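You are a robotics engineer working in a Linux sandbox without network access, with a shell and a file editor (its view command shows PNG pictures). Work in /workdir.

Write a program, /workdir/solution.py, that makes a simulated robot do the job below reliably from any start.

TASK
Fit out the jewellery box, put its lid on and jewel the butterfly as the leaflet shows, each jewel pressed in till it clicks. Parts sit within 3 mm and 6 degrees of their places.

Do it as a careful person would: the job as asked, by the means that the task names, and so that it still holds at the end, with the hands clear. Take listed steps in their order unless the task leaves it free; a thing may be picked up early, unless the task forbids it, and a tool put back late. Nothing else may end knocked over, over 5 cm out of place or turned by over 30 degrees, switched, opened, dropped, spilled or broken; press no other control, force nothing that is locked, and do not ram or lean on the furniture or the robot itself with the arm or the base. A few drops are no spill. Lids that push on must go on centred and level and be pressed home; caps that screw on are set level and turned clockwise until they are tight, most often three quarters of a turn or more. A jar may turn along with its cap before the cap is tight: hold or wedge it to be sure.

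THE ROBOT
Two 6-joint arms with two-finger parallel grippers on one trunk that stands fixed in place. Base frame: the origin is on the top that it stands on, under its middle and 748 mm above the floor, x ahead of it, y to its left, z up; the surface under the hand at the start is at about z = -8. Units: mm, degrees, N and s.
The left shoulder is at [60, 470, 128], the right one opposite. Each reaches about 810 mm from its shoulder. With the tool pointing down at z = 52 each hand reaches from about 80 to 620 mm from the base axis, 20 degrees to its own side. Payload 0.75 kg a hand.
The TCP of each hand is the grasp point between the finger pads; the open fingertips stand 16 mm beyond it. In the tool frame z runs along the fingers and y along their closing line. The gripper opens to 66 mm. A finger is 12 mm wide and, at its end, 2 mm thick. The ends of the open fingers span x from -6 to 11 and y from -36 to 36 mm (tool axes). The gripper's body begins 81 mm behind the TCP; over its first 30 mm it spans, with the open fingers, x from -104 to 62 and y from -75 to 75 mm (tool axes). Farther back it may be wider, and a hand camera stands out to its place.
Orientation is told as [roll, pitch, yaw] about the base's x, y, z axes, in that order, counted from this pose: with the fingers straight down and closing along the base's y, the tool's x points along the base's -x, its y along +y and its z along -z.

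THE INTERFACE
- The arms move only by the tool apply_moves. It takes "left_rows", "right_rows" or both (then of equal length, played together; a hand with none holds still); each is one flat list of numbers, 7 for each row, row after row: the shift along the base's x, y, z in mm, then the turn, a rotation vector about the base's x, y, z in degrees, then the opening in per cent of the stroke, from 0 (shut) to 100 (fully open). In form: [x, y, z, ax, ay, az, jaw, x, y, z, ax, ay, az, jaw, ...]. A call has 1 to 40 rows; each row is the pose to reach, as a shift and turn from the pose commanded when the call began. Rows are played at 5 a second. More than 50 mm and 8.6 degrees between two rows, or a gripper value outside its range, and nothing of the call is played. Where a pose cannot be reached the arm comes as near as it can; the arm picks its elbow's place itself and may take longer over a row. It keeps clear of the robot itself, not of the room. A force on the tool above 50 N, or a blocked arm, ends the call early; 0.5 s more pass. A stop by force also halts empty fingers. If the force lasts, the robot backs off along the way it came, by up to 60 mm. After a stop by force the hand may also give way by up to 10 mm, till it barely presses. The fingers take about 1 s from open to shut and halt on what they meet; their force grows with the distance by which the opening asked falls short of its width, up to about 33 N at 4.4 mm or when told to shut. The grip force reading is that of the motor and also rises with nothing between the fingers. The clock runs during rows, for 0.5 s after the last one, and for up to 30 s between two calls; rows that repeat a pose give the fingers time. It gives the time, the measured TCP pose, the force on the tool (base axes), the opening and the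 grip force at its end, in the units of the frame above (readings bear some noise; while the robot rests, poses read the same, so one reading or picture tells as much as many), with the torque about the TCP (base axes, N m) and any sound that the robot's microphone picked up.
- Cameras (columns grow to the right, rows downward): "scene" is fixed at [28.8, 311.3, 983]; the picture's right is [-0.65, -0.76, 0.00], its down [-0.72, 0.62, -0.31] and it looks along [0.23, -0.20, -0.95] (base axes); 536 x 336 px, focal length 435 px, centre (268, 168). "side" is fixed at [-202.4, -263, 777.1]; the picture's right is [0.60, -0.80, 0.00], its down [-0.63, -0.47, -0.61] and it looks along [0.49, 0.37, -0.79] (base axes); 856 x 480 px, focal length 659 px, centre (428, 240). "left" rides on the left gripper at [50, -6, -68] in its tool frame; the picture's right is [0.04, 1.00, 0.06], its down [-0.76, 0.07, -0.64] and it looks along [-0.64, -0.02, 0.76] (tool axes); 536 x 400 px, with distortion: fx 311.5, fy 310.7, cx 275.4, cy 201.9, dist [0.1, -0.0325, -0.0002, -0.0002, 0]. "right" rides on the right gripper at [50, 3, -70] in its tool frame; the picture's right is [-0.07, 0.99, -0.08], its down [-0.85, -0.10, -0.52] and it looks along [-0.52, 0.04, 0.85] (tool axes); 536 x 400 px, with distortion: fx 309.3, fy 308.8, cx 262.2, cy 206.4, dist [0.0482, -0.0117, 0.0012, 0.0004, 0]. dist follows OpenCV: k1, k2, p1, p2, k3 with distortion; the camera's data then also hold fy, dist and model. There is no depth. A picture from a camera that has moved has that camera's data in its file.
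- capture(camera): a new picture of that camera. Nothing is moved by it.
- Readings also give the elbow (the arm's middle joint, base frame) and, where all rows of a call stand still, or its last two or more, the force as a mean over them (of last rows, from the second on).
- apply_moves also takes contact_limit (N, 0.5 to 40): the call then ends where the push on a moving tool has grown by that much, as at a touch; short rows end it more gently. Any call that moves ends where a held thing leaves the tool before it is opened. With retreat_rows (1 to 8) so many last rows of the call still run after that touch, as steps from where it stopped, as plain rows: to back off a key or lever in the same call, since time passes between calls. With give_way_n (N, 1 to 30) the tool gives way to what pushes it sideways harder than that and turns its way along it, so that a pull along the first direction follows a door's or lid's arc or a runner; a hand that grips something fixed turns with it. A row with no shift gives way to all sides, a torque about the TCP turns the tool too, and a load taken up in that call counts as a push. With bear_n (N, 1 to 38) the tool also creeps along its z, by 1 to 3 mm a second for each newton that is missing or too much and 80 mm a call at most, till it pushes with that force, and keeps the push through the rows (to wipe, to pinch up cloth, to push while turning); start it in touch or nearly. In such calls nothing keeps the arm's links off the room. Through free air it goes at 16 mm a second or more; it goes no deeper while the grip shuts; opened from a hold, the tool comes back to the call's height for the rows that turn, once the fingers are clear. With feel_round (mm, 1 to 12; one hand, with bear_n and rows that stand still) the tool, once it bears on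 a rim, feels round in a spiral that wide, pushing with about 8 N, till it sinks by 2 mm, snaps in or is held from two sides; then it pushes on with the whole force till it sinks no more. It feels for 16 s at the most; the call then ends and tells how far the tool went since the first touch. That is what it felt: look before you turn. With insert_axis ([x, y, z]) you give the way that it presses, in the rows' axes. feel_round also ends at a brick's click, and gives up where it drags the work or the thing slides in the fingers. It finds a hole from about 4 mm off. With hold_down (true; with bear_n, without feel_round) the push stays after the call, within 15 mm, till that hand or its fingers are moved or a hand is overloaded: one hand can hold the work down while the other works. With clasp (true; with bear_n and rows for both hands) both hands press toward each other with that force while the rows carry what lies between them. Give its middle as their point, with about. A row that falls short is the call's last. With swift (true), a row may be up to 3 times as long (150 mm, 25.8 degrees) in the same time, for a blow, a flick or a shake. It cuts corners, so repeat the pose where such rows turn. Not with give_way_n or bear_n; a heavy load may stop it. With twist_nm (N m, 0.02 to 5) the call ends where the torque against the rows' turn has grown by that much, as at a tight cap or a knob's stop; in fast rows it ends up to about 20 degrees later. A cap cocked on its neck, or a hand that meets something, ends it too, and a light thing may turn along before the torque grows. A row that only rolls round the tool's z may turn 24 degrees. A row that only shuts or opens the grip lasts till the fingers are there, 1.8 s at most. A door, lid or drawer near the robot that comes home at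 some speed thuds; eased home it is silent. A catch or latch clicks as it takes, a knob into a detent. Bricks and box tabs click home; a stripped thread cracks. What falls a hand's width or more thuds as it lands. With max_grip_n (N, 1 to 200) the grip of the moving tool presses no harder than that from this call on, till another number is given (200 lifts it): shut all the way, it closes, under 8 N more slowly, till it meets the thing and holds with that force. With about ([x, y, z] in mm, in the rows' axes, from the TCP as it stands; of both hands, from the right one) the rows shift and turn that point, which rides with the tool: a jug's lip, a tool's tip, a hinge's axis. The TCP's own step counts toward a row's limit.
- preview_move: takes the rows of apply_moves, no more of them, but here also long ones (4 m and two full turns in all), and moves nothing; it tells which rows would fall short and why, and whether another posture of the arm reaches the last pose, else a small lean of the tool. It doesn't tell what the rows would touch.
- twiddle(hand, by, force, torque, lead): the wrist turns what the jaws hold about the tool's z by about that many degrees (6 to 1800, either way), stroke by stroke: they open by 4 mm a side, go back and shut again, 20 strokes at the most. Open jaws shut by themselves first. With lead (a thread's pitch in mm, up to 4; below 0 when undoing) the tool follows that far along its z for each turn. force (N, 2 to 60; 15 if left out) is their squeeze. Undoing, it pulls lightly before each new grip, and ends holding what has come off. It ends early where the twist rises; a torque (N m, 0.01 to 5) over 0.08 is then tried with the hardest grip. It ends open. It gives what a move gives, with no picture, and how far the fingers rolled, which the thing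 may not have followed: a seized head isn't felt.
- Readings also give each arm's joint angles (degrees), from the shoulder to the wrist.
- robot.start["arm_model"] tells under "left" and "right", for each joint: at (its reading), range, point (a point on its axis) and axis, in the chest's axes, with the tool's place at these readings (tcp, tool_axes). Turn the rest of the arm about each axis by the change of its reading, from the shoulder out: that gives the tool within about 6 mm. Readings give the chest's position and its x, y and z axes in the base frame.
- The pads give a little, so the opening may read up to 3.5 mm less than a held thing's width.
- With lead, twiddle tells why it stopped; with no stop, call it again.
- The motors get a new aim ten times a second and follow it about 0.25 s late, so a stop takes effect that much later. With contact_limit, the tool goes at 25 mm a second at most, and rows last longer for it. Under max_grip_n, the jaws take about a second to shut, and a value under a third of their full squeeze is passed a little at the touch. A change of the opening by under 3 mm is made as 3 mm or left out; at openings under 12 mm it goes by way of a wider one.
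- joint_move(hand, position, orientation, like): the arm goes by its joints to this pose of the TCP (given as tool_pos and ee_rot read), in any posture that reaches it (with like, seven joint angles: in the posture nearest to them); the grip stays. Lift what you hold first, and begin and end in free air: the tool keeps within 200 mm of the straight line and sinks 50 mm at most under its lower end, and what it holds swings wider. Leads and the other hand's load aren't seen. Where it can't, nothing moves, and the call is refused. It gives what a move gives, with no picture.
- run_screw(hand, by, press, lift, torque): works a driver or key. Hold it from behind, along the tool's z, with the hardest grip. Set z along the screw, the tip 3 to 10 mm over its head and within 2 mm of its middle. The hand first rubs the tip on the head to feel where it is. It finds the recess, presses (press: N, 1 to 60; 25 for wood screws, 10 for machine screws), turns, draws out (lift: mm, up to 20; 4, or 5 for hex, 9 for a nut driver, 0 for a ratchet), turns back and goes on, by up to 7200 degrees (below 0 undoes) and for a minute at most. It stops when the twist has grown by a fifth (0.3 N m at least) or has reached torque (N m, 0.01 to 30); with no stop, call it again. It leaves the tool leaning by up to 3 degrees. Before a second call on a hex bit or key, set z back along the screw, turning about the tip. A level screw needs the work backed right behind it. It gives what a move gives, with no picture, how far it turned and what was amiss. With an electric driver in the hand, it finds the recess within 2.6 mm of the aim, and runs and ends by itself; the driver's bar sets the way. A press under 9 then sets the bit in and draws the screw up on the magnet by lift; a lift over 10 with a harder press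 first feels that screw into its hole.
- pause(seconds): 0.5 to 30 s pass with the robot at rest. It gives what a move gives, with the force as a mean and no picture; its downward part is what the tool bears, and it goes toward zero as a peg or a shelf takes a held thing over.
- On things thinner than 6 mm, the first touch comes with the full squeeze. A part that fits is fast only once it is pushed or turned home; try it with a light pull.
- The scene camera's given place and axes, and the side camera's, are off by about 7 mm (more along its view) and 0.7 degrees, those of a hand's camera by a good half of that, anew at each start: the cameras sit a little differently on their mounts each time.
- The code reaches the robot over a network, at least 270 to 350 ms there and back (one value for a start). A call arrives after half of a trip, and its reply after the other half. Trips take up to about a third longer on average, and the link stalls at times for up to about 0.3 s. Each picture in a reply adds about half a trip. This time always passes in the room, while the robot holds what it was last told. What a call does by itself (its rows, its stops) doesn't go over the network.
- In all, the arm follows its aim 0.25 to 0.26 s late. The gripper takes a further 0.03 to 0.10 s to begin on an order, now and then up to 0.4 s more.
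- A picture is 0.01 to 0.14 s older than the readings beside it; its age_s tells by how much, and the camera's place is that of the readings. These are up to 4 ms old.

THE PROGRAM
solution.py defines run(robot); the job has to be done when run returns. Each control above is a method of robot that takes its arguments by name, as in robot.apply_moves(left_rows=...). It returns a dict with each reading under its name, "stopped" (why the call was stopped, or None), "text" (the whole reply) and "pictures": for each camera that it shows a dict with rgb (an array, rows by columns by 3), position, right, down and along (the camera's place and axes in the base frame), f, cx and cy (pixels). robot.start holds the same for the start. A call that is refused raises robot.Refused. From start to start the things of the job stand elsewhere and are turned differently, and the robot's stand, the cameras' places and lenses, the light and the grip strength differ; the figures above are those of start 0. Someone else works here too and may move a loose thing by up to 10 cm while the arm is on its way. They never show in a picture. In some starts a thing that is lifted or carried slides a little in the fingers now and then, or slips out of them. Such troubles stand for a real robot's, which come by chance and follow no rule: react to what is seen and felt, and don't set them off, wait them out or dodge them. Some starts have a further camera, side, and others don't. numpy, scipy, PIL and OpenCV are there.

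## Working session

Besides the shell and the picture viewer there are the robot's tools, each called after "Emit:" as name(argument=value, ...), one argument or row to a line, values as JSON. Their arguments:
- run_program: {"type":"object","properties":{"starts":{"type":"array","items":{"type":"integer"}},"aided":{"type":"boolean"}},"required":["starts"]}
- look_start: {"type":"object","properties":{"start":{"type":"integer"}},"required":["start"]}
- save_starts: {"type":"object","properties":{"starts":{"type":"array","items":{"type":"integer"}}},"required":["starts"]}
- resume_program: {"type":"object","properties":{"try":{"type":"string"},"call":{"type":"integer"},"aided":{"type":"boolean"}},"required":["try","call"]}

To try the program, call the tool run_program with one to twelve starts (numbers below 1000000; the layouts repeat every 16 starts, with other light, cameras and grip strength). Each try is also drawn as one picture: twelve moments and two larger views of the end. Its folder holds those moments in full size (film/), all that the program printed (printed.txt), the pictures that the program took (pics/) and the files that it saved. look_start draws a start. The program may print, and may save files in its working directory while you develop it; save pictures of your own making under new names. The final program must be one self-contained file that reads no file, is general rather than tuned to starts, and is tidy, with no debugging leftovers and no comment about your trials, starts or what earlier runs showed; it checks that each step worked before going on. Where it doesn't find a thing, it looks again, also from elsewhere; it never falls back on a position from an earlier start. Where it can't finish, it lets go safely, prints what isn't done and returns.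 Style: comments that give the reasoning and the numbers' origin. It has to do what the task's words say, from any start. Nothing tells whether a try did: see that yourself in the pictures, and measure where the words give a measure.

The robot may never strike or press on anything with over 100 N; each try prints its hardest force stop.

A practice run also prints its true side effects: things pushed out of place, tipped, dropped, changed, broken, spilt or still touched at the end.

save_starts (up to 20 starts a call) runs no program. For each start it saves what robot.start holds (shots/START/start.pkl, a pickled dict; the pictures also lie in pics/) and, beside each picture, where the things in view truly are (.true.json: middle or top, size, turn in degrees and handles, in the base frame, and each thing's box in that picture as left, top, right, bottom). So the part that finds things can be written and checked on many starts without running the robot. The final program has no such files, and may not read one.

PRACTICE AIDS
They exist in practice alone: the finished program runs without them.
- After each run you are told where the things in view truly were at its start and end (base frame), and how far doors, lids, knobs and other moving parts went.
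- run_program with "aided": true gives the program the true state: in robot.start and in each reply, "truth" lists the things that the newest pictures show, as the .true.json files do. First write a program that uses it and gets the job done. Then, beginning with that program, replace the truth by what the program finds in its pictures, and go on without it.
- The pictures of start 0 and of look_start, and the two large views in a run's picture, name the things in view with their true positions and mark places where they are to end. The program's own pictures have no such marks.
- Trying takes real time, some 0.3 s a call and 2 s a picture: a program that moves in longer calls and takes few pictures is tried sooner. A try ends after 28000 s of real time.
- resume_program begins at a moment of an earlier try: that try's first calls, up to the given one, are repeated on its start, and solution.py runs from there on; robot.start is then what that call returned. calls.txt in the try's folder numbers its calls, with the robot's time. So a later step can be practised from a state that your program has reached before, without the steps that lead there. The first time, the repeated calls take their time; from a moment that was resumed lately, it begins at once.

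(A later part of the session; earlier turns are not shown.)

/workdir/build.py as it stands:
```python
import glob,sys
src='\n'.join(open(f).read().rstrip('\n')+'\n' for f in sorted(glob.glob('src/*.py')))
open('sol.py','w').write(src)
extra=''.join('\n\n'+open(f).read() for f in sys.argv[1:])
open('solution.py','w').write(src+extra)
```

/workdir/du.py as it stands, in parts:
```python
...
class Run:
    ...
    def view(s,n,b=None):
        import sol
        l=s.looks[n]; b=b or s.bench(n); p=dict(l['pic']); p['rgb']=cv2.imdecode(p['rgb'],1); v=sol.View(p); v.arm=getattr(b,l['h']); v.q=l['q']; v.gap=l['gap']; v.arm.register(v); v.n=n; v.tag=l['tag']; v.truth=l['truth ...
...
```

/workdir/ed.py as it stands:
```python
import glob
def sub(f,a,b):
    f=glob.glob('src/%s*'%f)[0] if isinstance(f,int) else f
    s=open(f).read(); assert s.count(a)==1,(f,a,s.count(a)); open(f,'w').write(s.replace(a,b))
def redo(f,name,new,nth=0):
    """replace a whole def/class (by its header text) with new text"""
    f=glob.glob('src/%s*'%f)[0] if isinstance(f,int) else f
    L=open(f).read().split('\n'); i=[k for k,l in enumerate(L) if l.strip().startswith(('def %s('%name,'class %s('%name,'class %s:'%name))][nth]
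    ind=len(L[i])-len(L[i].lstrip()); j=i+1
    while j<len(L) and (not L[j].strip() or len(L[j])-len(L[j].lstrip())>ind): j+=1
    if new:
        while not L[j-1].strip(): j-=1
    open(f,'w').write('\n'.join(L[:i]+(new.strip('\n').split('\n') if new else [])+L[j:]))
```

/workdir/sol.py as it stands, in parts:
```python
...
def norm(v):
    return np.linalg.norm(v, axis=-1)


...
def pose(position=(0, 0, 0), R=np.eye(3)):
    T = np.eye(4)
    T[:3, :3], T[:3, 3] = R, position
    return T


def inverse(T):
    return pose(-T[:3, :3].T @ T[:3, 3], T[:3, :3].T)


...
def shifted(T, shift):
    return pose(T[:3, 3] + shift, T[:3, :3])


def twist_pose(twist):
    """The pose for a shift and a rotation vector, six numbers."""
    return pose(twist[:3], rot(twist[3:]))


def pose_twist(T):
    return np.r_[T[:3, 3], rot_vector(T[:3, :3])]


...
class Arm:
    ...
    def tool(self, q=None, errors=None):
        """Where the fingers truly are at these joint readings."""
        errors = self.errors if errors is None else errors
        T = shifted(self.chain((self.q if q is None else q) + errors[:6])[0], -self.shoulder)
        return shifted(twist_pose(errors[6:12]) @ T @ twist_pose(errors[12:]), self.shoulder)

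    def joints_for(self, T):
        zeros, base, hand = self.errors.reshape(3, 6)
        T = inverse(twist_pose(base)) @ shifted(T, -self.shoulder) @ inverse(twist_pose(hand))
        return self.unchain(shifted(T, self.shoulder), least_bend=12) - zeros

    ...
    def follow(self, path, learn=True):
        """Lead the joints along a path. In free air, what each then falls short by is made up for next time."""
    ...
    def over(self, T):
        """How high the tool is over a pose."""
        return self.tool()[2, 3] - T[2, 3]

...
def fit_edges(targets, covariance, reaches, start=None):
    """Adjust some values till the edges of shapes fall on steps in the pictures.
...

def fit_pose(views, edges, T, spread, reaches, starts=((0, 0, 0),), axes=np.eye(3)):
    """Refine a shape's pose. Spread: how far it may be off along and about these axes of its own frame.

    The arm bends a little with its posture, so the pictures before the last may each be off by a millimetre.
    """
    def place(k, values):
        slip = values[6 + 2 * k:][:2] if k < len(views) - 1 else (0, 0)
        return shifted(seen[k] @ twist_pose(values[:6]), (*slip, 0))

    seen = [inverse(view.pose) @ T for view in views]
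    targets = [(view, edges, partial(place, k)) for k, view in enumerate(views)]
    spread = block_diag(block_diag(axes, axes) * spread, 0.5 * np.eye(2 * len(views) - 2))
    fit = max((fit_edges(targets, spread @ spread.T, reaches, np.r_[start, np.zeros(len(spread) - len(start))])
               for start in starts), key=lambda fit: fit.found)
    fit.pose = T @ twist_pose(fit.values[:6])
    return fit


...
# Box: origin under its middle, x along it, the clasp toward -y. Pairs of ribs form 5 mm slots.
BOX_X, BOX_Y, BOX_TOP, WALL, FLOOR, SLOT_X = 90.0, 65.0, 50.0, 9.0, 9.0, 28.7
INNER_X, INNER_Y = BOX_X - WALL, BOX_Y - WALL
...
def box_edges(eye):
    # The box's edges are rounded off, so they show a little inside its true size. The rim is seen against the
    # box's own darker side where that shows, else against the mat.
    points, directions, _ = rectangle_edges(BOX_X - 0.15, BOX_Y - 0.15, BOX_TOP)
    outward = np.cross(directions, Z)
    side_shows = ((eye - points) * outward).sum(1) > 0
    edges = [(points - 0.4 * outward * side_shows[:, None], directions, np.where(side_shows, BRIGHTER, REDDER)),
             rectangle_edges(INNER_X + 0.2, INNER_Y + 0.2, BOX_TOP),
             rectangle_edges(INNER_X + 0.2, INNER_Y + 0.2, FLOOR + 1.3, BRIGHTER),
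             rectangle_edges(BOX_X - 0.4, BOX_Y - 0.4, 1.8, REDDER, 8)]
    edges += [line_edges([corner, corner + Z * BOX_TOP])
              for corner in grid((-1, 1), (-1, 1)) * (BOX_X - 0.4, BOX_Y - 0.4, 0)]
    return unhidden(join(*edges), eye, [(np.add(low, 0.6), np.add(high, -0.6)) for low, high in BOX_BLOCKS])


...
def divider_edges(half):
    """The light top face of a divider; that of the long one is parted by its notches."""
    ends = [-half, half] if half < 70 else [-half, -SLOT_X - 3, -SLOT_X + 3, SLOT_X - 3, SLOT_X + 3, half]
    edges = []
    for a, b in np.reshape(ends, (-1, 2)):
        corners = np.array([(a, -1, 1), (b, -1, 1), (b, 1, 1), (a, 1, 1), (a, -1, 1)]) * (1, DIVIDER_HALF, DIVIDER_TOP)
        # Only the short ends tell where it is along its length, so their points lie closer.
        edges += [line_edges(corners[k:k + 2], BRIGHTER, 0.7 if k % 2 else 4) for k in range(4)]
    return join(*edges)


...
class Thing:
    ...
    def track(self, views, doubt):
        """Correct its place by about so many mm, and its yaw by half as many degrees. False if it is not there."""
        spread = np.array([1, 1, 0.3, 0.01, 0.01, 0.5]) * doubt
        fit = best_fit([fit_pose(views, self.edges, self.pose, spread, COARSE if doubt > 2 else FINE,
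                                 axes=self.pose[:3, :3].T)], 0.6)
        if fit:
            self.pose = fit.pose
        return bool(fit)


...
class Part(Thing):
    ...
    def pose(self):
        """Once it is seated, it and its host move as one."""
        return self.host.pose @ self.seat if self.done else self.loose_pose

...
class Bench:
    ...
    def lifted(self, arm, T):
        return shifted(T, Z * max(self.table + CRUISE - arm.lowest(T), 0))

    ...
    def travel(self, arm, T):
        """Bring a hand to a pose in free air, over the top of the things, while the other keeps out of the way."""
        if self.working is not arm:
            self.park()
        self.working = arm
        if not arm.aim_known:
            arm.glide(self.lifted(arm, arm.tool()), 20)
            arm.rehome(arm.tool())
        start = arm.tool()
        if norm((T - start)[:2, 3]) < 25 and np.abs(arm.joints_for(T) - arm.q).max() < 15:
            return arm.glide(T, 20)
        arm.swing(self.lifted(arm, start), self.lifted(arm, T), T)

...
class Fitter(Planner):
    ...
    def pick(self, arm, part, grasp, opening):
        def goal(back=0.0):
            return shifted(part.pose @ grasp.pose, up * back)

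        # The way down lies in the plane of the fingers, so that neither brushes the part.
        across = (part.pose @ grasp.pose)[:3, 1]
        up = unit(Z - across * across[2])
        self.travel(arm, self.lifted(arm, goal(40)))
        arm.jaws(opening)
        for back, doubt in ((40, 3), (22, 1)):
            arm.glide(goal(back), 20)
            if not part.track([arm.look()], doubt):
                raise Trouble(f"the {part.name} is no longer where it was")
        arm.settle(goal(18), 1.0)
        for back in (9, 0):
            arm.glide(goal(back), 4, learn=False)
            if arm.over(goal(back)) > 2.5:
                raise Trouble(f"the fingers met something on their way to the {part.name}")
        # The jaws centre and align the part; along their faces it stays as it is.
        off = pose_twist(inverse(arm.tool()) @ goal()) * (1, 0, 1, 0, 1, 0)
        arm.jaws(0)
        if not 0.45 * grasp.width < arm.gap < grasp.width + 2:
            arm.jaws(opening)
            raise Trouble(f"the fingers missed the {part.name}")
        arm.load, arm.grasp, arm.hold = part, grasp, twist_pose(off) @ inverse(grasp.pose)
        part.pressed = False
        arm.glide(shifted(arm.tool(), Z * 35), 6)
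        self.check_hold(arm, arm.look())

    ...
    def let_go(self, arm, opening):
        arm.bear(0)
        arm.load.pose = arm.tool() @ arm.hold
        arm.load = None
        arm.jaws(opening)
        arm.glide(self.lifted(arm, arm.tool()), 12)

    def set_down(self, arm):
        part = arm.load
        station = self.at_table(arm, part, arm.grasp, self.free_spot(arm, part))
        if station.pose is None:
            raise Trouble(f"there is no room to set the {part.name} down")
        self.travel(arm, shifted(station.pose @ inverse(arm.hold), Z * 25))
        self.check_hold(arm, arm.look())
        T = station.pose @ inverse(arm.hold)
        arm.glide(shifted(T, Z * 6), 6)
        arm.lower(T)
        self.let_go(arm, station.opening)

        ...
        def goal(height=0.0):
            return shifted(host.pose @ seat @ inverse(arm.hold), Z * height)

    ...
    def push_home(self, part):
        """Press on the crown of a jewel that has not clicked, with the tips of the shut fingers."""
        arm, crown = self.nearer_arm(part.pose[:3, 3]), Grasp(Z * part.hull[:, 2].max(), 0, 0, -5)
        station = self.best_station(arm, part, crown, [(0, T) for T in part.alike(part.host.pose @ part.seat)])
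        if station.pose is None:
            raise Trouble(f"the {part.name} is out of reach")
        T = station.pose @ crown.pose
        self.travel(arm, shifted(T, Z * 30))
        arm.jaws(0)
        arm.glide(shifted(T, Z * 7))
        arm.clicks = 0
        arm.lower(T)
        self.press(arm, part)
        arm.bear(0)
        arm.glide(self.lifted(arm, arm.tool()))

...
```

```bash
cd /workdir; ls; cat du.py traj.py mkres.py
```

```text
an1.py
an2.py
base0.py
box0.py
build.py
cal0.py
cal1.py
cal2.py
cal3.py
cal4.py
dev_log.py
dev_run.py
du.py
ed.py
fing0.py
fr0.py
fr1.py
kin0.py
lid0.py
lidtex.npy
mkres.py
mont.py
mounts.pkl
pics
recal.py
res.py
runs
shots
sol.py
solution.py
src
src_ctx3
start0
t1.py
t10.py
t11.py
t12.py
t13.py
t14.py
t15.py
t2.py
t3.py
t4.py
t5.py
t6.py
t7.py
t8.py
t9.py
t_scan.py
traj.py
truth.py
upto.py
v
wing0.py
x1.py
x2.py
x3.py
x4.py
x5.py
x_cal.py
x_help.py
import pickle,cv2,numpy as np
np.set_printoptions(precision=2,suppress=True,linewidth=200)
def load(r): return pickle.load(open(f'runs/{r}/log.pkl','rb'))
def sheet(ims,cols,out='v/a.png',scale=1,labels=None):
    o=[]
    for i,im in enumerate(ims):
        im=np.ascontiguousarray(np.clip(im,0,255).astype(np.uint8))
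        if im.ndim==2: im=np.dstack([im]*3)
        if scale!=1: im=cv2.resize(im,None,fx=scale,fy=scale,interpolation=cv2.INTER_CUBIC if scale>1 else cv2.INTER_AREA)
        im=im.copy(); cv2.putText(im,str(labels[i] if labels is not None else i),(3,14),0,0.45,(255,0,0),1); o.append(im)
    H=max(i.shape[0] for i in o); W=max(i.shape[1] for i in o)
    o=[np.pad(i,((0,H-i.shape[0]),(0,W-i.shape[1]),(0,0))) for i in o]
    while len(o)%cols: o.append(o[0]*0)
    cv2.imwrite(out,np.vstack([np.hstack(o[i:i+cols]) for i in range(0,len(o),cols)])[...,::-1])
class FR:
    def __init__(s,st): s.start=st
def replay(run,start=None):
    """bench + views of a run (final errors)"""
    import sol
    D=load(run); s=int(run.split('start')[1].split('_')[0]) if start is None else start
    b=sol.Bench(FR(pickle.load(open(f'shots/{s%16}/start.pkl','rb')))); st=D['state']; b.table=st['table']
    for a in b.arms: vars(a).update(st['arms'][a.name])
    for a in b.arms:
        if len(a.errors)==15: a.errors=np.insert(a.errors,9,[0,0,0])
    for t,p in zip(b.things,st['poses']): t.pose=p
    V={}
    for l in D['log']:
        if l['kind']!='look': continue
        p=dict(l['pic']); p['rgb']=cv2.imdecode(p['rgb'],1); v=sol.View(p); v.arm=getattr(b,l['h']); v.q=l['q']; v.gap=l['gap']; v.arm.register(v); v.n=l['n']; v.tag=l['tag']; v.truth=l['truth']; V[v.n]=v
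    return b,V,D
def draw(v,items,s=1,r=10):
    from sol import apply,inverse
    im=cv2.resize(v.rgb,None,fx=s,fy=s,interpolation=cv2.INTER_CUBIC)
    for T,edges in items:
        P=edges(apply(inverse(T),v.pose[:3,3]))[0] if callable(edges) else edges
        for u in v.project(apply(T,P)): cv2.circle(im,tuple(np.round(((np.clip(u,-999,999)+.5)*s-.5)*16).astype(int)),r,(255,255,0),-1,cv2.LINE_AA,4)
    return im
def crop(im,v,p,w,s=1):
    u=v.project(np.asarray(p,float)); return cv2.getRectSubPix(np.float32(im),(int(w*s),int(w*s)),tuple(map(float,(u+.5)*s-.5)))
def world(b,D,V=None):
    """truth frame -> my frame, from box and lid; and the truth list"""
    from sol import heading,wrap,pose,rot_z
    tr=[l for l in D['log'] if l['kind']=='scene'][0]; g=lambda s:[t for t in tr['truth'] if s in t['name']]
    box=g('box')[0]; a=[wrap(heading(b.box.pose[:3,0])-box['yaw'],180)]
    if g('lid'):
        lid=g('lid')[0]; a+=[wrap(heading(b.lid.pose[:3,0])-lid['yaw'])]+[heading(b.lid.pose[:3,3]-b.box.pose[:3,3])-heading(np.subtract(lid['centre'],box['centre']))]*2
    a=np.mean(a); return pose(b.box.pose[:3,3]-rot_z(a)@(*box['centre'][:2],box['foot_top_z'][0]),rot_z(a)),tr['truth'],tr['n']
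S16=(17,18,19,20,21,22,25,26,29,30)
import io
def thaw(st):
    import sol
    class U(pickle.Unpickler):
        def persistent_load(s,k): return getattr(sol,k,None)
    return U(io.BytesIO(st)).load()
class Run:
    """new-style logs: R=Run(name); R.view(n), R.bench(n), R.looks"""
    def __init__(s,r):
        s.D=load(r); s.looks={l['n']:l for l in s.D['log'] if l['kind']=='look'}; s.calls={l['n']:l for l in s.D['log']}
    def bench(s,n): return thaw(s.looks[n]['state'] if n in s.looks else s.D['marks'][n])
    def view(s,n,b=None):
        import sol
        l=s.looks[n]; b=b or s.bench(n); p=dict(l['pic']); p['rgb']=cv2.imdecode(p['rgb'],1); v=sol.View(p); v.arm=getattr(b,l['h']); v.q=l['q']; v.gap=l['gap']; v.arm.register(v); v.n=n; v.tag=l['tag']; v.truth=l['truth']; return v
    def between(s,a,b): return [n for n in s.looks if a<=n<=b]
    def show(s,ns,cols=3,scale=1,over=True):
        ims=[]
        for n in ns:
            b=s.bench(n); v=s.view(n); ims.append(draw(v,[(t.pose,t.edges) for t in (b.box,*b.parts()) if over and t.pose is not None and not(b.lid.done and t in (b.box,b.pad,*b.dividers))],r=6))
        sheet(ims,min(cols,len(ims)),scale=scale,labels=['%d %s'%(n,' '.join(s.looks[n]['tag'][:4])) for n in ns])
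from du import *; from sol import *; import sys
np.set_printoptions(precision=1)
R=Run(sys.argv[1]); a,z=map(int,sys.argv[2:4]); b=None
for n in range(a,z+1):
    l=R.calls[n]
    if l['kind']=='look':
        b=R.bench(n); arm=b.working; p=arm.load or getattr(b,'pad'); t=[t for t in l['truth'] or [] if p.name in t['name'] or 'box' in t['name']]
        print(n,'look',[(x['centre'],x['yaw'],x['tilt']) for x in t][:2]); continue
    if b is None: continue
    arm.read(l['r']); T=arm.tool()
    if arm.load:
        p.pose=T@arm.hold; S=p.host.pose@p.seat; S=min(p.alike(S),key=lambda S:norm(pose_twist(inverse(S)@p.pose)[3:])); o=pose_twist(inverse(S)@p.pose); F=np.array(l['r'][arm.name+'_wrist_force'])@S[:3,:3]
    else: o=apply(T,TIP); F=np.array(l['r'][arm.name+'_wrist_force'])
    print(n,l['tag'][0][:3],l['tag'][1][:4],o,'F',F,'rows',len(l['args'].get(arm.name+'_rows',[]))//7)
# mkres.py run call -> res.py holding the state at that mark or look
import sys,pickle,zlib,base64
D=pickle.load(open(f'runs/{sys.argv[1]}/log.pkl','rb')); n=int(sys.argv[2])
st=D['marks'].get(n) or [l for l in D['log'] if l['n']==n][0]['state']
open('res.py','w').write('RESUME = %d, %r\n'%(n,base64.b64encode(zlib.compress(st))))
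```

```bash
cd /workdir && ls runs 2>/dev/null | tail -20; ls -d */ ; cat truth.py
```

```text
012_start4
013_start4
014_start4
015_start4
016_start17
016_start18
016_start19
016_start20
016_start21
016_start22
016_start25
016_start26
016_start29
016_start30
017_start32
017_start35
017_start36
017_start39
017_start40
017_start43
pics/
runs/
shots/
src/
src_ctx3/
start0/
v/
import json,glob
def things(s):
    out={}
    for f in sorted(glob.glob(f'shots/{s}/pics/*.true.json')):
        for t in json.load(open(f))['things']:
            out[(t['name'],tuple(t.get('centre',t.get('top',[]))))]=t
    return list(out.values())
if __name__=='__main__':
  import pickle
  for s in range(20):
    d=pickle.load(open(f'shots/{s}/start.pkl','rb'))
    print('==',s,list(d['pictures']),d['left_tool_pos'],d['right_tool_pos'],d['arm_model']['left']['point'][1],d['arm_model']['right']['point'][1],d['chest position'])
    for t in things(s):
        if 'jewel ' in t['name']+' ' : continue
        print('   ',t['name'],t['centre'],t['size'],t['yaw'],t['tilt'],t['foot_top_z'],{k:v for k,v in t.items() if k not in('name','centre','size','yaw','tilt','foot_top_z','box')} or '')
    print('   ','; '.join(f"{t['name'][:-6]} {[int(v) for v in t['centre']]}{'' if t['tilt']==0 else ' TILT %d'%t['tilt']}" for t in things(s) if 'jewel ' in t['name']+' '))
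```

```bash
cd /workdir && cut -c1-230 runs/017_start39/notes.txt | head -120
```

```text
72 184s clasp_votes -0.20
74 191s clasp_votes -0.20
74 191s table -5.39 [-0.8 -0.   0.4  2.9 -0.7  1.5  1.9  0.9  0.9 -0.1 -0.2  0.2  1.  -0.1  0.7  0.1  0.1 -0. ] [ 0.2 -0.  -0.4 -0.7 -0.9  0.9 -1.9 -0.9 -0.7  0.   0.2  0.1  1.1 -0.1  0.2 -0.1  0.1  0. ] [299.4 221.9  -5.4] y91 t0
74 191s MARK calibrated
118 316s inspect right True ['ring pad'] [ 354.7 -182.3   22.3] y48 t0 TRUE purple ri [ 352 -182   21] y48 t0 
118 316s take_stock board [260.6 -91.4  -5. ] y-85 t0; long divider [276.5 -90.2  20.3] y95 t0; short divider [332.3 -42.9  20.3] y95 t0; short divider [302.5 -45.5  20.4] y95 t0 [229 -94]2 [166  34]1 [ 195 -185]2 [179 -11]1 [205 
118 316s MARK stock
118 316s ===== 0 long divider
122 325s inspect right True ['long divi'] [276.5 -89.9  19.9] y95 t0 TRUE long divi [274 -89  20] y95 t0 
122 325s plan left lean 10 at [0. 0. 4.] cost 2.47 open 14.00 direct 0.1s
127 343s track long divider 3 True 0.90/74 [-1.3  0.   1.1  0.  -0.   0.2]
129 346s track long divider 1 True 0.98/80 [-0.2  0.1  0.1 -0.   0.  -0.1]
138 365s check_hold gap 2.90 0.81/55 [-0.1  0.   0.1 -0.1  0.5  0.2] slid [-1.   0.   0.7] [ 0.1  0.2 -0.1] TRUE long divi [273 -90  53] y94 t0
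140 370s check_hold gap 2.90 0.85/58 [ 0.  -0.   0.1  0.  -0.1 -0. ] slid [-1.   0.   0.6] [ 0.1  0.1 -0.1] TRUE long divi [297 225 103] y90 t0
140 370s track box 3 True 0.79/96 [ 0.2 -0.2 -0.5  0.   0.  -0. ]
142 373s check_hold gap 2.90 0.87/59 [-0.   0.   0.2 -0.   0.3 -0. ] slid [-1.   0.   0.5] [ 0.1  0.3 -0.1] TRUE long divi [297 225  65] y90 t0
142 373s track box 1 True 0.66/71 [-0.2 -0.   0.2  0.   0.   0. ]
160 404s lower from [ 0.3  0.2 43.7] to [0.9 0.3 3.2] push 15.00
163 408s press push 19.20 off [-1.1 -0.3  3.2] clicks 0
171 423s track box 3 True 0.87/431 [-0.2 -0.   0.1  0.  -0.   0. ]
171 423s inspect left True ['long divi'] [299.7 220.6  20.6] y91 t0 TRUE long divi [297 223  19] y91 t0 off [-1.2 -0.1  3.2 -0.  -0.2  0.1]
171 423s plan left lean 0 at [0. 0. 4.] cost 0.04 open 14.00 direct 0.1s
175 432s track long divider 3 True 0.95/76 [ 0.1  0.1 -0.  -0.   0.  -0.1]
177 434s track long divider 1 True 0.96/79 [ 0.1  0.  -0.2  0.   0.   0. ]
184 448s check_hold gap 2.90 0.91/61 [ 0.   0.  -0.2 -0.1  0.1  0.1] slid [1.  0.  0.3] [ 0.1  0.2 -0.1] TRUE long divi [296 224  52] y91 t0
186 452s check_hold gap 2.90 0.88/59 [ 0.  -0.  -0.1  0.  -0.   0. ] slid [1.  0.  0.4] [ 0.   0.2 -0.2] TRUE long divi [297 224 104] y91 t0
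186 452s track box 3 True 0.84/104 [ 0.7  0.2 -0.4  0.   0.   0.1]
188 455s check_hold gap 2.90 0.93/62 [ 0.  -0.  -0.1  0.  -0.   0. ] slid [0.9 0.  0.4] [ 0.   0.2 -0.2] TRUE long divi [297 225  65] y91 t0
188 455s track box 1 True 0.65/72 [-0.1  0.1  0.4  0.   0.  -0.1]
209 491s lower from [-0.4 -0.3 43.5] to [1.8 0.2 2.3] push 13.10
212 496s press push 20.40 off [-1.8 -0.2  2.2] clicks 0
220 512s track box 3 True 0.87/438 [-0.5 -0.2  0.2 -0.  -0.   0.1]
220 512s inspect left True ['long divi'] [300.2 221.9  17. ] y91 t2 TRUE long divi [297 223  19] y91 t0 off [ 0.1 -0.7 -0.5 -0.1 -1.9  0.2]
220 512s MARK long divider
220 512s ===== 1 short divider
224 519s inspect left True ['short div'] [332.3 -42.8  20. ] y95 t0 TRUE short div [330 -42  20] y95 t0 
224 519s plan left lean 0 at [16.  0.  4.] cost 4.09 open 14.00 direct 0.1s
228 527s track short divider 3 True 1.00/42 [-0.4 -0.3  0.2 -0.  -0.  -0.1]
230 530s track short divider 1 True 1.00/44 [-0.4  0.2  0.   0.   0.   0. ]
234 540s TROUBLE the fingers met something on their way to the short divider
240 551s inspect left True ['short div'] [332.2 -42.9  20. ] y95 t0 TRUE short div [330 -42  20] y95 t0 
240 551s plan left lean 0 at [16.  0.  4.] cost 4.03 open 14.00 direct 0.1s
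244 559s track short divider 3 True 1.00/42 [-0.4 -0.3  0.2 -0.  -0.   0. ]
246 562s track short divider 1 True 1.00/42 [-0.3 -0.   0.  -0.   0.   0. ]
253 575s check_hold gap 2.90 0.93/27 [ 0.1 -0.   0.2  0.1 -1.1  0.1] slid [-1.  -0.   1.6] [-0.1 -1.2 -0.1] TRUE short div [330 -42  51] y95 t1
255 581s check_hold gap 2.90 0.93/27 [-0.3  0.   0.1  0.  -0.2  0. ] slid [-0.7 -0.   1.4] [-0.1 -1.4 -0.2] TRUE short div [297 250 108] y1 t1
255 581s track box 3 True 0.98/158 [0.  0.  0.  0.  0.  0.1]
257 584s check_hold gap 2.90 0.90/27 [ 1.9  0.   0.5 -0.  -4.6  0.1] slid [-2.6 -0.   0.9] [-0.1 -6.  -0.2] TRUE short div [297 251  68] y1 t1
257 584s track box 1 True 0.98/87 [-0.1  0.   0.3  0.   0.  -0. ]
263 595s lower from [ 0.5  0.2 43.8] to [-0.5  0.8 35.5] push 6.90
265 597s check_hold gap 2.90 0.94/29 [ 0.   0.   0.1 -0.   0.8 -0. ] slid [-2.6  0.   0.7] [-0.1 -5.2 -0.2] TRUE short div [294 252  66] y1 t6
265 597s track box 1 True 0.91/68 [ 0.1  0.1 -0.2  0.  -0.  -0. ]
279 621s lower from [-0.2  0.1 44.2] to [-2.   0.  25.6] push 7.50
281 624s check_hold gap 2.90 0.69/22 [-0.7 -0.   0.1 -0.   3.5  0.1] slid [-2.  -0.   0.7] [-0.  -1.7 -0.2] TRUE short div [293 253  68] y1 t14
281 624s track box 1 True 0.93/70 [-0.1 -0.1 -0.   0.   0.  -0. ]
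289 637s lower from [-0.4 -0.2 43.4] to [-0.7  1.3 27.6] push 9.50
291 640s check_hold gap 2.90 0.72/23 [ 0.1 -0.   0.2  0.1  1.1  0.1] slid [-2.1 -0.   0.5] [-0.1 -0.6 -0.3] TRUE short div [294 252  69] y1 t12
291 640s track box 1 True 0.98/79 [ 0.1 -0.2  0.1  0.   0.  -0. ]
301 658s lower from [-0.1 -0.1 43.1] to [-1.   0.2 25.1] push 9.00
303 660s check_hold gap 2.90 0.69/22 [-0.4 -0.1  0.   0.2  2.8  0.2] slid [-1.6 -0.1  0.5] [-0.3  2.2 -0.5] TRUE short div [294 252  70] y0 t13
303 660s track box 1 True 0.93/81 [ 0.   0.5 -0.4  0.  -0.   0.1]
311 674s lower from [-0.4  0.3 42.7] to [-1.   1.  26.6] push 13.90
313 676s check_hold gap 2.90 0.52/16 [ 0.5 -0.   0.1  0.1 -0.8  0.1] slid [-1.6 -0.1  0.5] [-0.3  2.2 -0.5] TRUE short div [295 252  72] y1 t12
313 676s track box 1 True 0.94/89 [-0.  -0.1  0.3  0.   0.   0. ]
328 703s lower from [ 0.   0.4 43.3] to [-0.8  1.4 16.1] push 11.90
331 707s press push 19.80 off [-0.9 -0.2 12.9] clicks 0
340 721s track box 3 True 0.89/410 [-0.1  0.1 -0.2  0.   0.   0. ]
340 721s inspect left True ['short div'] [295.7 250.8  33. ] y1 t17 TRUE short div [293 252  38] y1 t22 off [-2.9  0.3 15.7 -0.5 17.3  0.2]
340 721s plan left lean 10 at [16.  0.  4.] cost 6.02 open 14.00 direct 0.2s
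345 736s track short divider 3 True 1.00/42 [ 5.4  0.1 -0.6 -0.1 -0.  -0.2]
347 739s track short divider 1 True 0.98/41 [ 0.3 -0.   0.  -0.  -0.  -0. ]
353 751s check_hold gap 2.90 0.35/11 [-0.7 -0.1  0.2  0.2  2.1 -0.3] slid [ 0.   0.  -0.4] [ 0.  -0.1  0. ] TRUE short div [294 252  74] y1 t22
355 754s check_hold gap 2.90 0.47/15 [ 0.7 -0.1  0.2  0.3 -2.3 -0.8] slid [ 0.   0.  -0.4] [ 0.  -0.1  0. ] TRUE short div [301 252 111] y1 t5
355 754s track box 3 True 0.99/124 [ 0.2 -0.2  0.  -0.   0.   0. ]
357 757s check_hold gap 2.90 0.35/11 [-0.6 -0.1  0.2  0.4  1.5 -0.3] slid [ 0.   0.  -0.4] [ 0.  -0.1  0. ] TRUE short div [301 251  73] y1 t5
357 757s track box 1 True 0.99/66 [-0.2  0.1  0.1  0.   0.   0.1]
366 778s lower from [-0.1 -1.5 43.5] to [ 1.  -2.  39.6] push 9.10
368 780s check_hold gap 2.90 0.42/13 [ 0.  -0.1  0.2  0.2 -0.1 -0.4] slid [ 0.   0.  -0.4] [ 0.  -0.1  0. ] TRUE short div [301 250  72] y1 t5
368 780s track box 1 True 0.99/66 [ 0.  -0.2 -0.2 -0.   0.  -0.1]
374 792s lower from [-0.  -0.4 43.8] to [ 1.7 -1.7 35.7] push 9.40
376 794s check_hold gap 2.90 0.32/10 [-0.   0.   0.1 -0.  -0.3 -0.4] slid [ 0.   0.  -0.4] [ 0.  -0.1  0. ] TRUE short div [302 252  73] y1 t2
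376 794s track box 1 True 1.00/64 [-0.1  0.2  0.  -0.   0.  -0. ]
394 825s lower from [ 0.2 -0.5 43.6] to [ 0.4 -1.2 16.5] push 11.30
397 829s press push 8.60 off [-0.5 -1.3  8.6] clicks 0
406 844s track box 3 True 0.91/425 [ 0.   0.2 -0.1 -0.   0.   0. ]
406 844s inspect left True ['short div'] [305.5 250.4  34.7] y178 t20 TRUE short div [303 253  39] y-1 t23 off [-6.7  0.1 17.5 -1.  20.1 -2.2]
406 844s plan left lean 0 at [16.  0.  4.] cost 9.55 open 14.00 direct 0.2s
410 854s track short divider 3 True 0.88/30 [-1.8  1.2  0.9  0.1  0.   0.4]
412 857s track short divider 1 True 0.72/29 [ 0.2 -0.1  0.1 -0.  -0.  -0.1]
418 868s check_hold gap 2.90 0.58/18 [-0.3 -0.1  0.2  0.1  0.8  0.3] slid [ 0.6  0.  -0.4] [ 0. -0.  0.] TRUE short div [303 252  75] y-1 t23
420 877s check_hold gap 2.90 0.47/14 [-0.  -0.1  0.2  0.1  0.2 -0.1] slid [ 0.6  0.  -0.4] [ 0. -0.  0.] TRUE short div [294 254 108] y-179 t4
420 877s track box 3 True 0.97/140 [ 0.3 -0.1  0.2 -0.   0.   0.1]
422 880s check_hold gap 2.90 0.74/23 [-0.1 -0.   0.3  0.1 -0.9 -0. ] slid [ 0.6 -0.  -0.7] [-0.1 -0.9  0. ] TRUE short div [292 252  69] y-179 t3
422 880s track box 1 True 0.96/75 [-0.2 -0.1 -0.  -0.   0.  -0.1]
432 897s lower from [ 0.5 -0.3 43.1] to [ 1.8 -0.  27.7] push 10.80
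434 899s check_hold gap 2.90 0.53/16 [ 0.6  0.   0.2 -0.  -2.2 -0.4] slid [ 0.6 -0.  -0.7] [-0.1 -0.9  0. ] TRUE short div [292 253  67] y-179 t14
434 899s track box 1 True 0.94/67 [ 0.2  0.1  0.2  0.   0.  -0. ]
446 919s lower from [ 0.1  0.5 43. ] to [ 1.8 -0.7 20.9] push 11.90
449 923s press push 18.90 off [-1.8  0.8 21. ] clicks 0
458 938s track box 3 True 0.93/518 [-0.4  0.2 -0.4  0.   0.  -0.1]
458 938s inspect left True ['short div'] [295.4 250.5  39. ] y-179 t20 TRUE short div [293 252  38] y-179 t22 off [  3.3  -0.2  21.7   0.  -19.7   0.2]
458 938s plan left lean 10 at [16.  0.  4.] cost 6.42 open 14.00 direct 0.2s
462 944s track short divider 3 True 1.00/38 [-0.2  0.3  0.4 -0.1 -0.  -0.1]
464 947s track short divider 1 True 1.00/40 [ 0.1 -0.5  0.  -0.  -0.  -0. ]
471 961s check_hold gap 2.90 0.84/26 [ 0.2  0.   0.1 -0.  -0.6  0. ] slid [-0.9  0.  -0.2] [ 0.  -0.6  0. ] TRUE short div [292 252  72] y-180 t23
473 964s check_hold gap 2.90 0.65/20 [-0.  -0.   0.1  0.   0.   0. ] slid [-0.9  0.  -0.2] [ 0.  -0.6  0. ] TRUE short div [297 252 104] y-179 t2
473 964s track box 3 True 0.99/124 [ 0.1 -0.3  0.2 -0.   0.   0.1]
475 967s check_hold gap 2.90 1.00/31 [-0.4 -0.   0.2  0.1 -0.4  0.1] slid [-0.5 -0.  -0.3] [-0.  -1.1 -0.1] TRUE short div [297 252  65] y-179 t2
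475 967s track box 1 True 0.98/65 [-0.1  0.   0.   0.   0.  -0.1]
494 1003s lower from [ 0.   0.  44.2] to [0.1 0.1 1.8] push 15.40
497 1007s press push 17.30 off [-0.1 -0.2  1.9] clicks 0
506 1022s track box 3 True 0.92/395 [ 0.2  0.1 -0.3  0.   0.  -0. ]
506 1022s inspect left True ['short div'] [298.1 249.9  16.2] y-179 t1 TRUE short div [297 252  19] y-179 t0 off [ 0.8  0.6 -0.9 -0.1 -0.9 -0.1]
506 1022s MARK short divider
506 1022s ===== 2 short divider
510 1031s inspect left True ['short div'] [302.5 -46.2  19.8] y95 t0 TRUE short div [300 -45  20] y95 t0 
510 1031s plan left lean 0 at [16.  0.  4.] cost 4.02 open 14.00 direct 0.1s
515 1051s track short divider 3 True 1.00/42 [ 0.2  0.   0.3  0.  -0.  -0.1]
517 1054s track short divider 1 True 1.00/43 [ 0.  -0.1  0.   0.  -0.  -0.1]
524 1068s check_hold gap 2.90 0.84/26 [-0.1  0.   0.1 -0.  -0.5  0.1] slid [ 0.8  0.  -1.3] [ 0.  -0.4 -0.1] TRUE short div [299 -45  55] y95 t0
```

View /workdir/start0/pics/000_side.png

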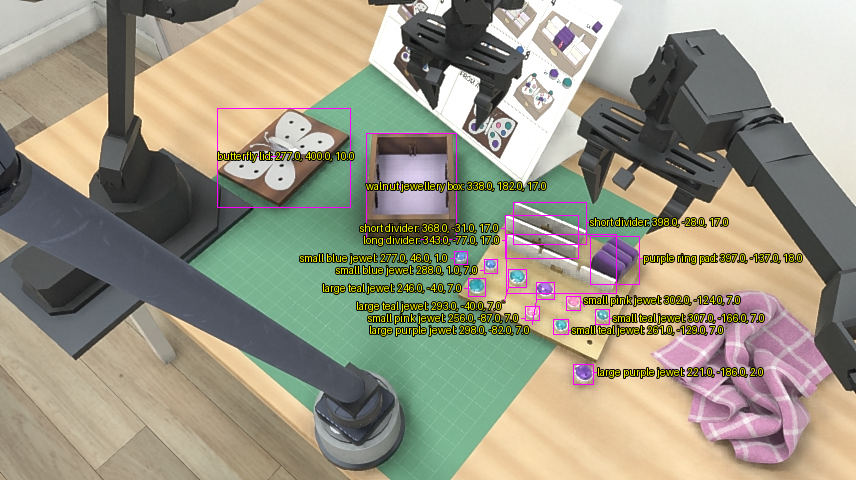

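```bash
cd /workdir && cp -r src src_ctx4 && cat > e1.py <<'EOF'
from ed import *
sub(40,'90.0, 65.0, 50.0, 9.0, 9.0, 28.7','90.0, 65.0, 50.0, 9.0, 10.0, 28.7')
sub(40,'FLOOR + 1.3','FLOOR + 0.3')
sub(40,'''    ends = [-half, half] if half < 70 else [-half, -SLOT_X - 3, -SLOT_X + 3, SLOT_X - 3, SLOT_X + 3, half]
    edges = []
    for a, b in np.reshape(ends, (-1, 2)):''','''    notches = np.add.outer((-SLOT_X, SLOT_X), (-3.8, 3.8)).ravel() if half > 70 else []
    edges = []
    for a, b in np.reshape([-half, *notches, half], (-1, 2)):''')
redo(30,'fit_pose','''
def fit_pose(views, edges, T, spread, reaches, starts=((0, 0, 0),), axes=np.eye(4)):
    """Refine a shape's pose. Spread: how far it may be off along and about these axes (a pose in its own frame).

    The arm bends a little with its posture, so the pictures before the last may each be off by a millimetre.
    """
    def place(k, values):
        slip = values[6 + 2 * k:][:2] if k < len(views) - 1 else (0, 0)
        return shifted(seen[k] @ twist_pose(values[:6]) @ back, (*slip, 0))

    seen, back = [inverse(view.pose) @ T @ axes for view in views], inverse(axes)
    targets = [(view, edges, partial(place, k)) for k, view in enumerate(views)]
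    covariance = np.diag(np.r_[spread, np.full(2 * len(views) - 2, 0.5)] ** 2)
    fit = max((fit_edges(targets, covariance, reaches, np.r_[start, np.zeros(len(covariance) - len(start))])
               for start in starts), key=lambda fit: fit.found)
    fit.pose = T @ axes @ twist_pose(fit.values[:6]) @ back
    return fit
''')
sub(45,'axes=self.pose[:3, :3].T)','axes=pose(R=self.pose[:3, :3].T))')
redo(20,'glide','''
    def glide(self, *poses, step=12.0, learn=True):
        """Straight moves of up to so many mm a row. They end slowly, since the joints overshoot a quick stop."""
        path, left = [], 0.0
        for start, end in list(zip((self.tool(), *poses), poses))[::-1]:
            twist = pose_twist(inverse(start) @ end)
            length = rest = max(norm(twist[:3]), 2 * norm(twist[3:]), 0.1)
            while rest > 0:
                path.append(self.joints_for(start @ twist_pose(twist * rest / length)))
                stride = min(step, 1.4 + 0.3 * left)
                rest, left = rest - stride, left + stride
        self.follow(path[::-1], learn)
''')
redo(20,'lower','''
    def lower(self, T, least=-4.0, stage=3.5):
        """Go down toward a pose in stages till something bears the tool, which pushes with 3 to 4 N per mm short."""
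        height = np.inf
        while least < self.over(T) < height + 2.7:
            height = max(self.over(T) - stage, least - 1)
            self.glide(shifted(T, Z * height), step=2, learn=False)
            if height < least:
                break
''')
sub(50,'arm.glide(self.lifted(arm, arm.tool()), 20)','arm.glide(self.lifted(arm, arm.tool()), step=20)')
sub(50,'return arm.glide(T, 20)','return arm.glide(T, step=20)')
sub(80,'arm.glide(goal(back), 20)','arm.glide(goal(back), step=20)')
sub(80,'arm.glide(goal(back), 4, learn=False)','arm.glide(goal(back), step=4, learn=False)')
sub(80,'arm.glide(shifted(arm.tool(), Z * 35), 6)','arm.glide(shifted(arm.tool(), Z * 35), step=6)')
sub(80,'arm.glide(self.lifted(arm, arm.tool()), 12)','arm.glide(self.lifted(arm, arm.tool()))')
sub(80,'arm.glide(shifted(T, Z * 6), 6)','arm.glide(shifted(T, Z * 6), step=6)')
EOF
python3 e1.py && python3 build.py && export OMP_NUM_THREADS=1 && python3 traj.py 017_start39 228 236; grep -n "lower\|press\|heard" runs/017_start39/notes.txt | tail -14 | cut -c1-200
```

```text
228 look [([296.0, 223.0, 20.0], 91.0, 0), ([352.0, -182.0, 21.0], 48.0, 0)]
229 gli pick [331.6 -27.7  45.4] F [-1.3  1.1  3.5] rows 7
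230 look [([296.0, 223.0, 20.0], 91.0, 0), ([352.0, -182.0, 21.0], 48.0, 0)]
231 set pick [331.4 -26.9  37.4] F [ 4.6 -9.8  3.5] rows 9
232 set pick [330.3 -27.2  36.7] F [ 4.2 -8.2  3.1] rows 9
233 set pick [330.3 -27.7  41.6] F [-7.2 13.3  0.3] rows 9
234 gli pick [331.2 -29.4  36.2] F [ 0.5 -3.3  4.7] rows 5
235 gli trav [331.1 -29.1 100.8] F [-12.5  21.3  -5.5] rows 12
236 jaw look [331.3 -29.4 102. ] F [-6.1 11.8 -2.8] rows 2
126:544 1106s press push 21.10 off [-0.2  0.6  1.5] clicks 0
137:576 1177s lower from [1.1 0.7 6. ] to [-0.9 -0.2  1.9] push 10.60
147:609 1248s lower from [ 0.  -0.4 43.9] to [ 0.6 -0.1 30.5] push 12.80
150:617 1262s lower from [-0.2 -0.5 42.6] to [-0.2  0.5 31.3] push 8.80
153:635 1294s lower from [-0.4  0.2 43.3] to [0.4 0.7 9.3] push 4.60
154:635 1294s press push 4.60 off [ 0.7 -1.6  9.3] clicks 0
180:720 1483s lower from [-0.2 -0.   9.7] to [ 0.3 -0.3 -0.1] push 14.70
181:726 1492s press push 36.90 off [-0.3 -0.3 -0.2] clicks 0
195:785 1638s lower from [0.4 0.1 9. ] to [0.2 0.7 2. ] push 11.80
196:787 1641s heard: snap
197:788 1642s press push 14.70 off [-0.4  0.4  0.8] clicks 1
211:824 1712s lower from [ 0.1 -0.1  9.4] to [-0.9 -0.8  0.6] push 14.50
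212:827 1717s heard: snap
213:828 1718s press push 22.60 off [-0.7 -0.1 -0.4] clicks 1
```

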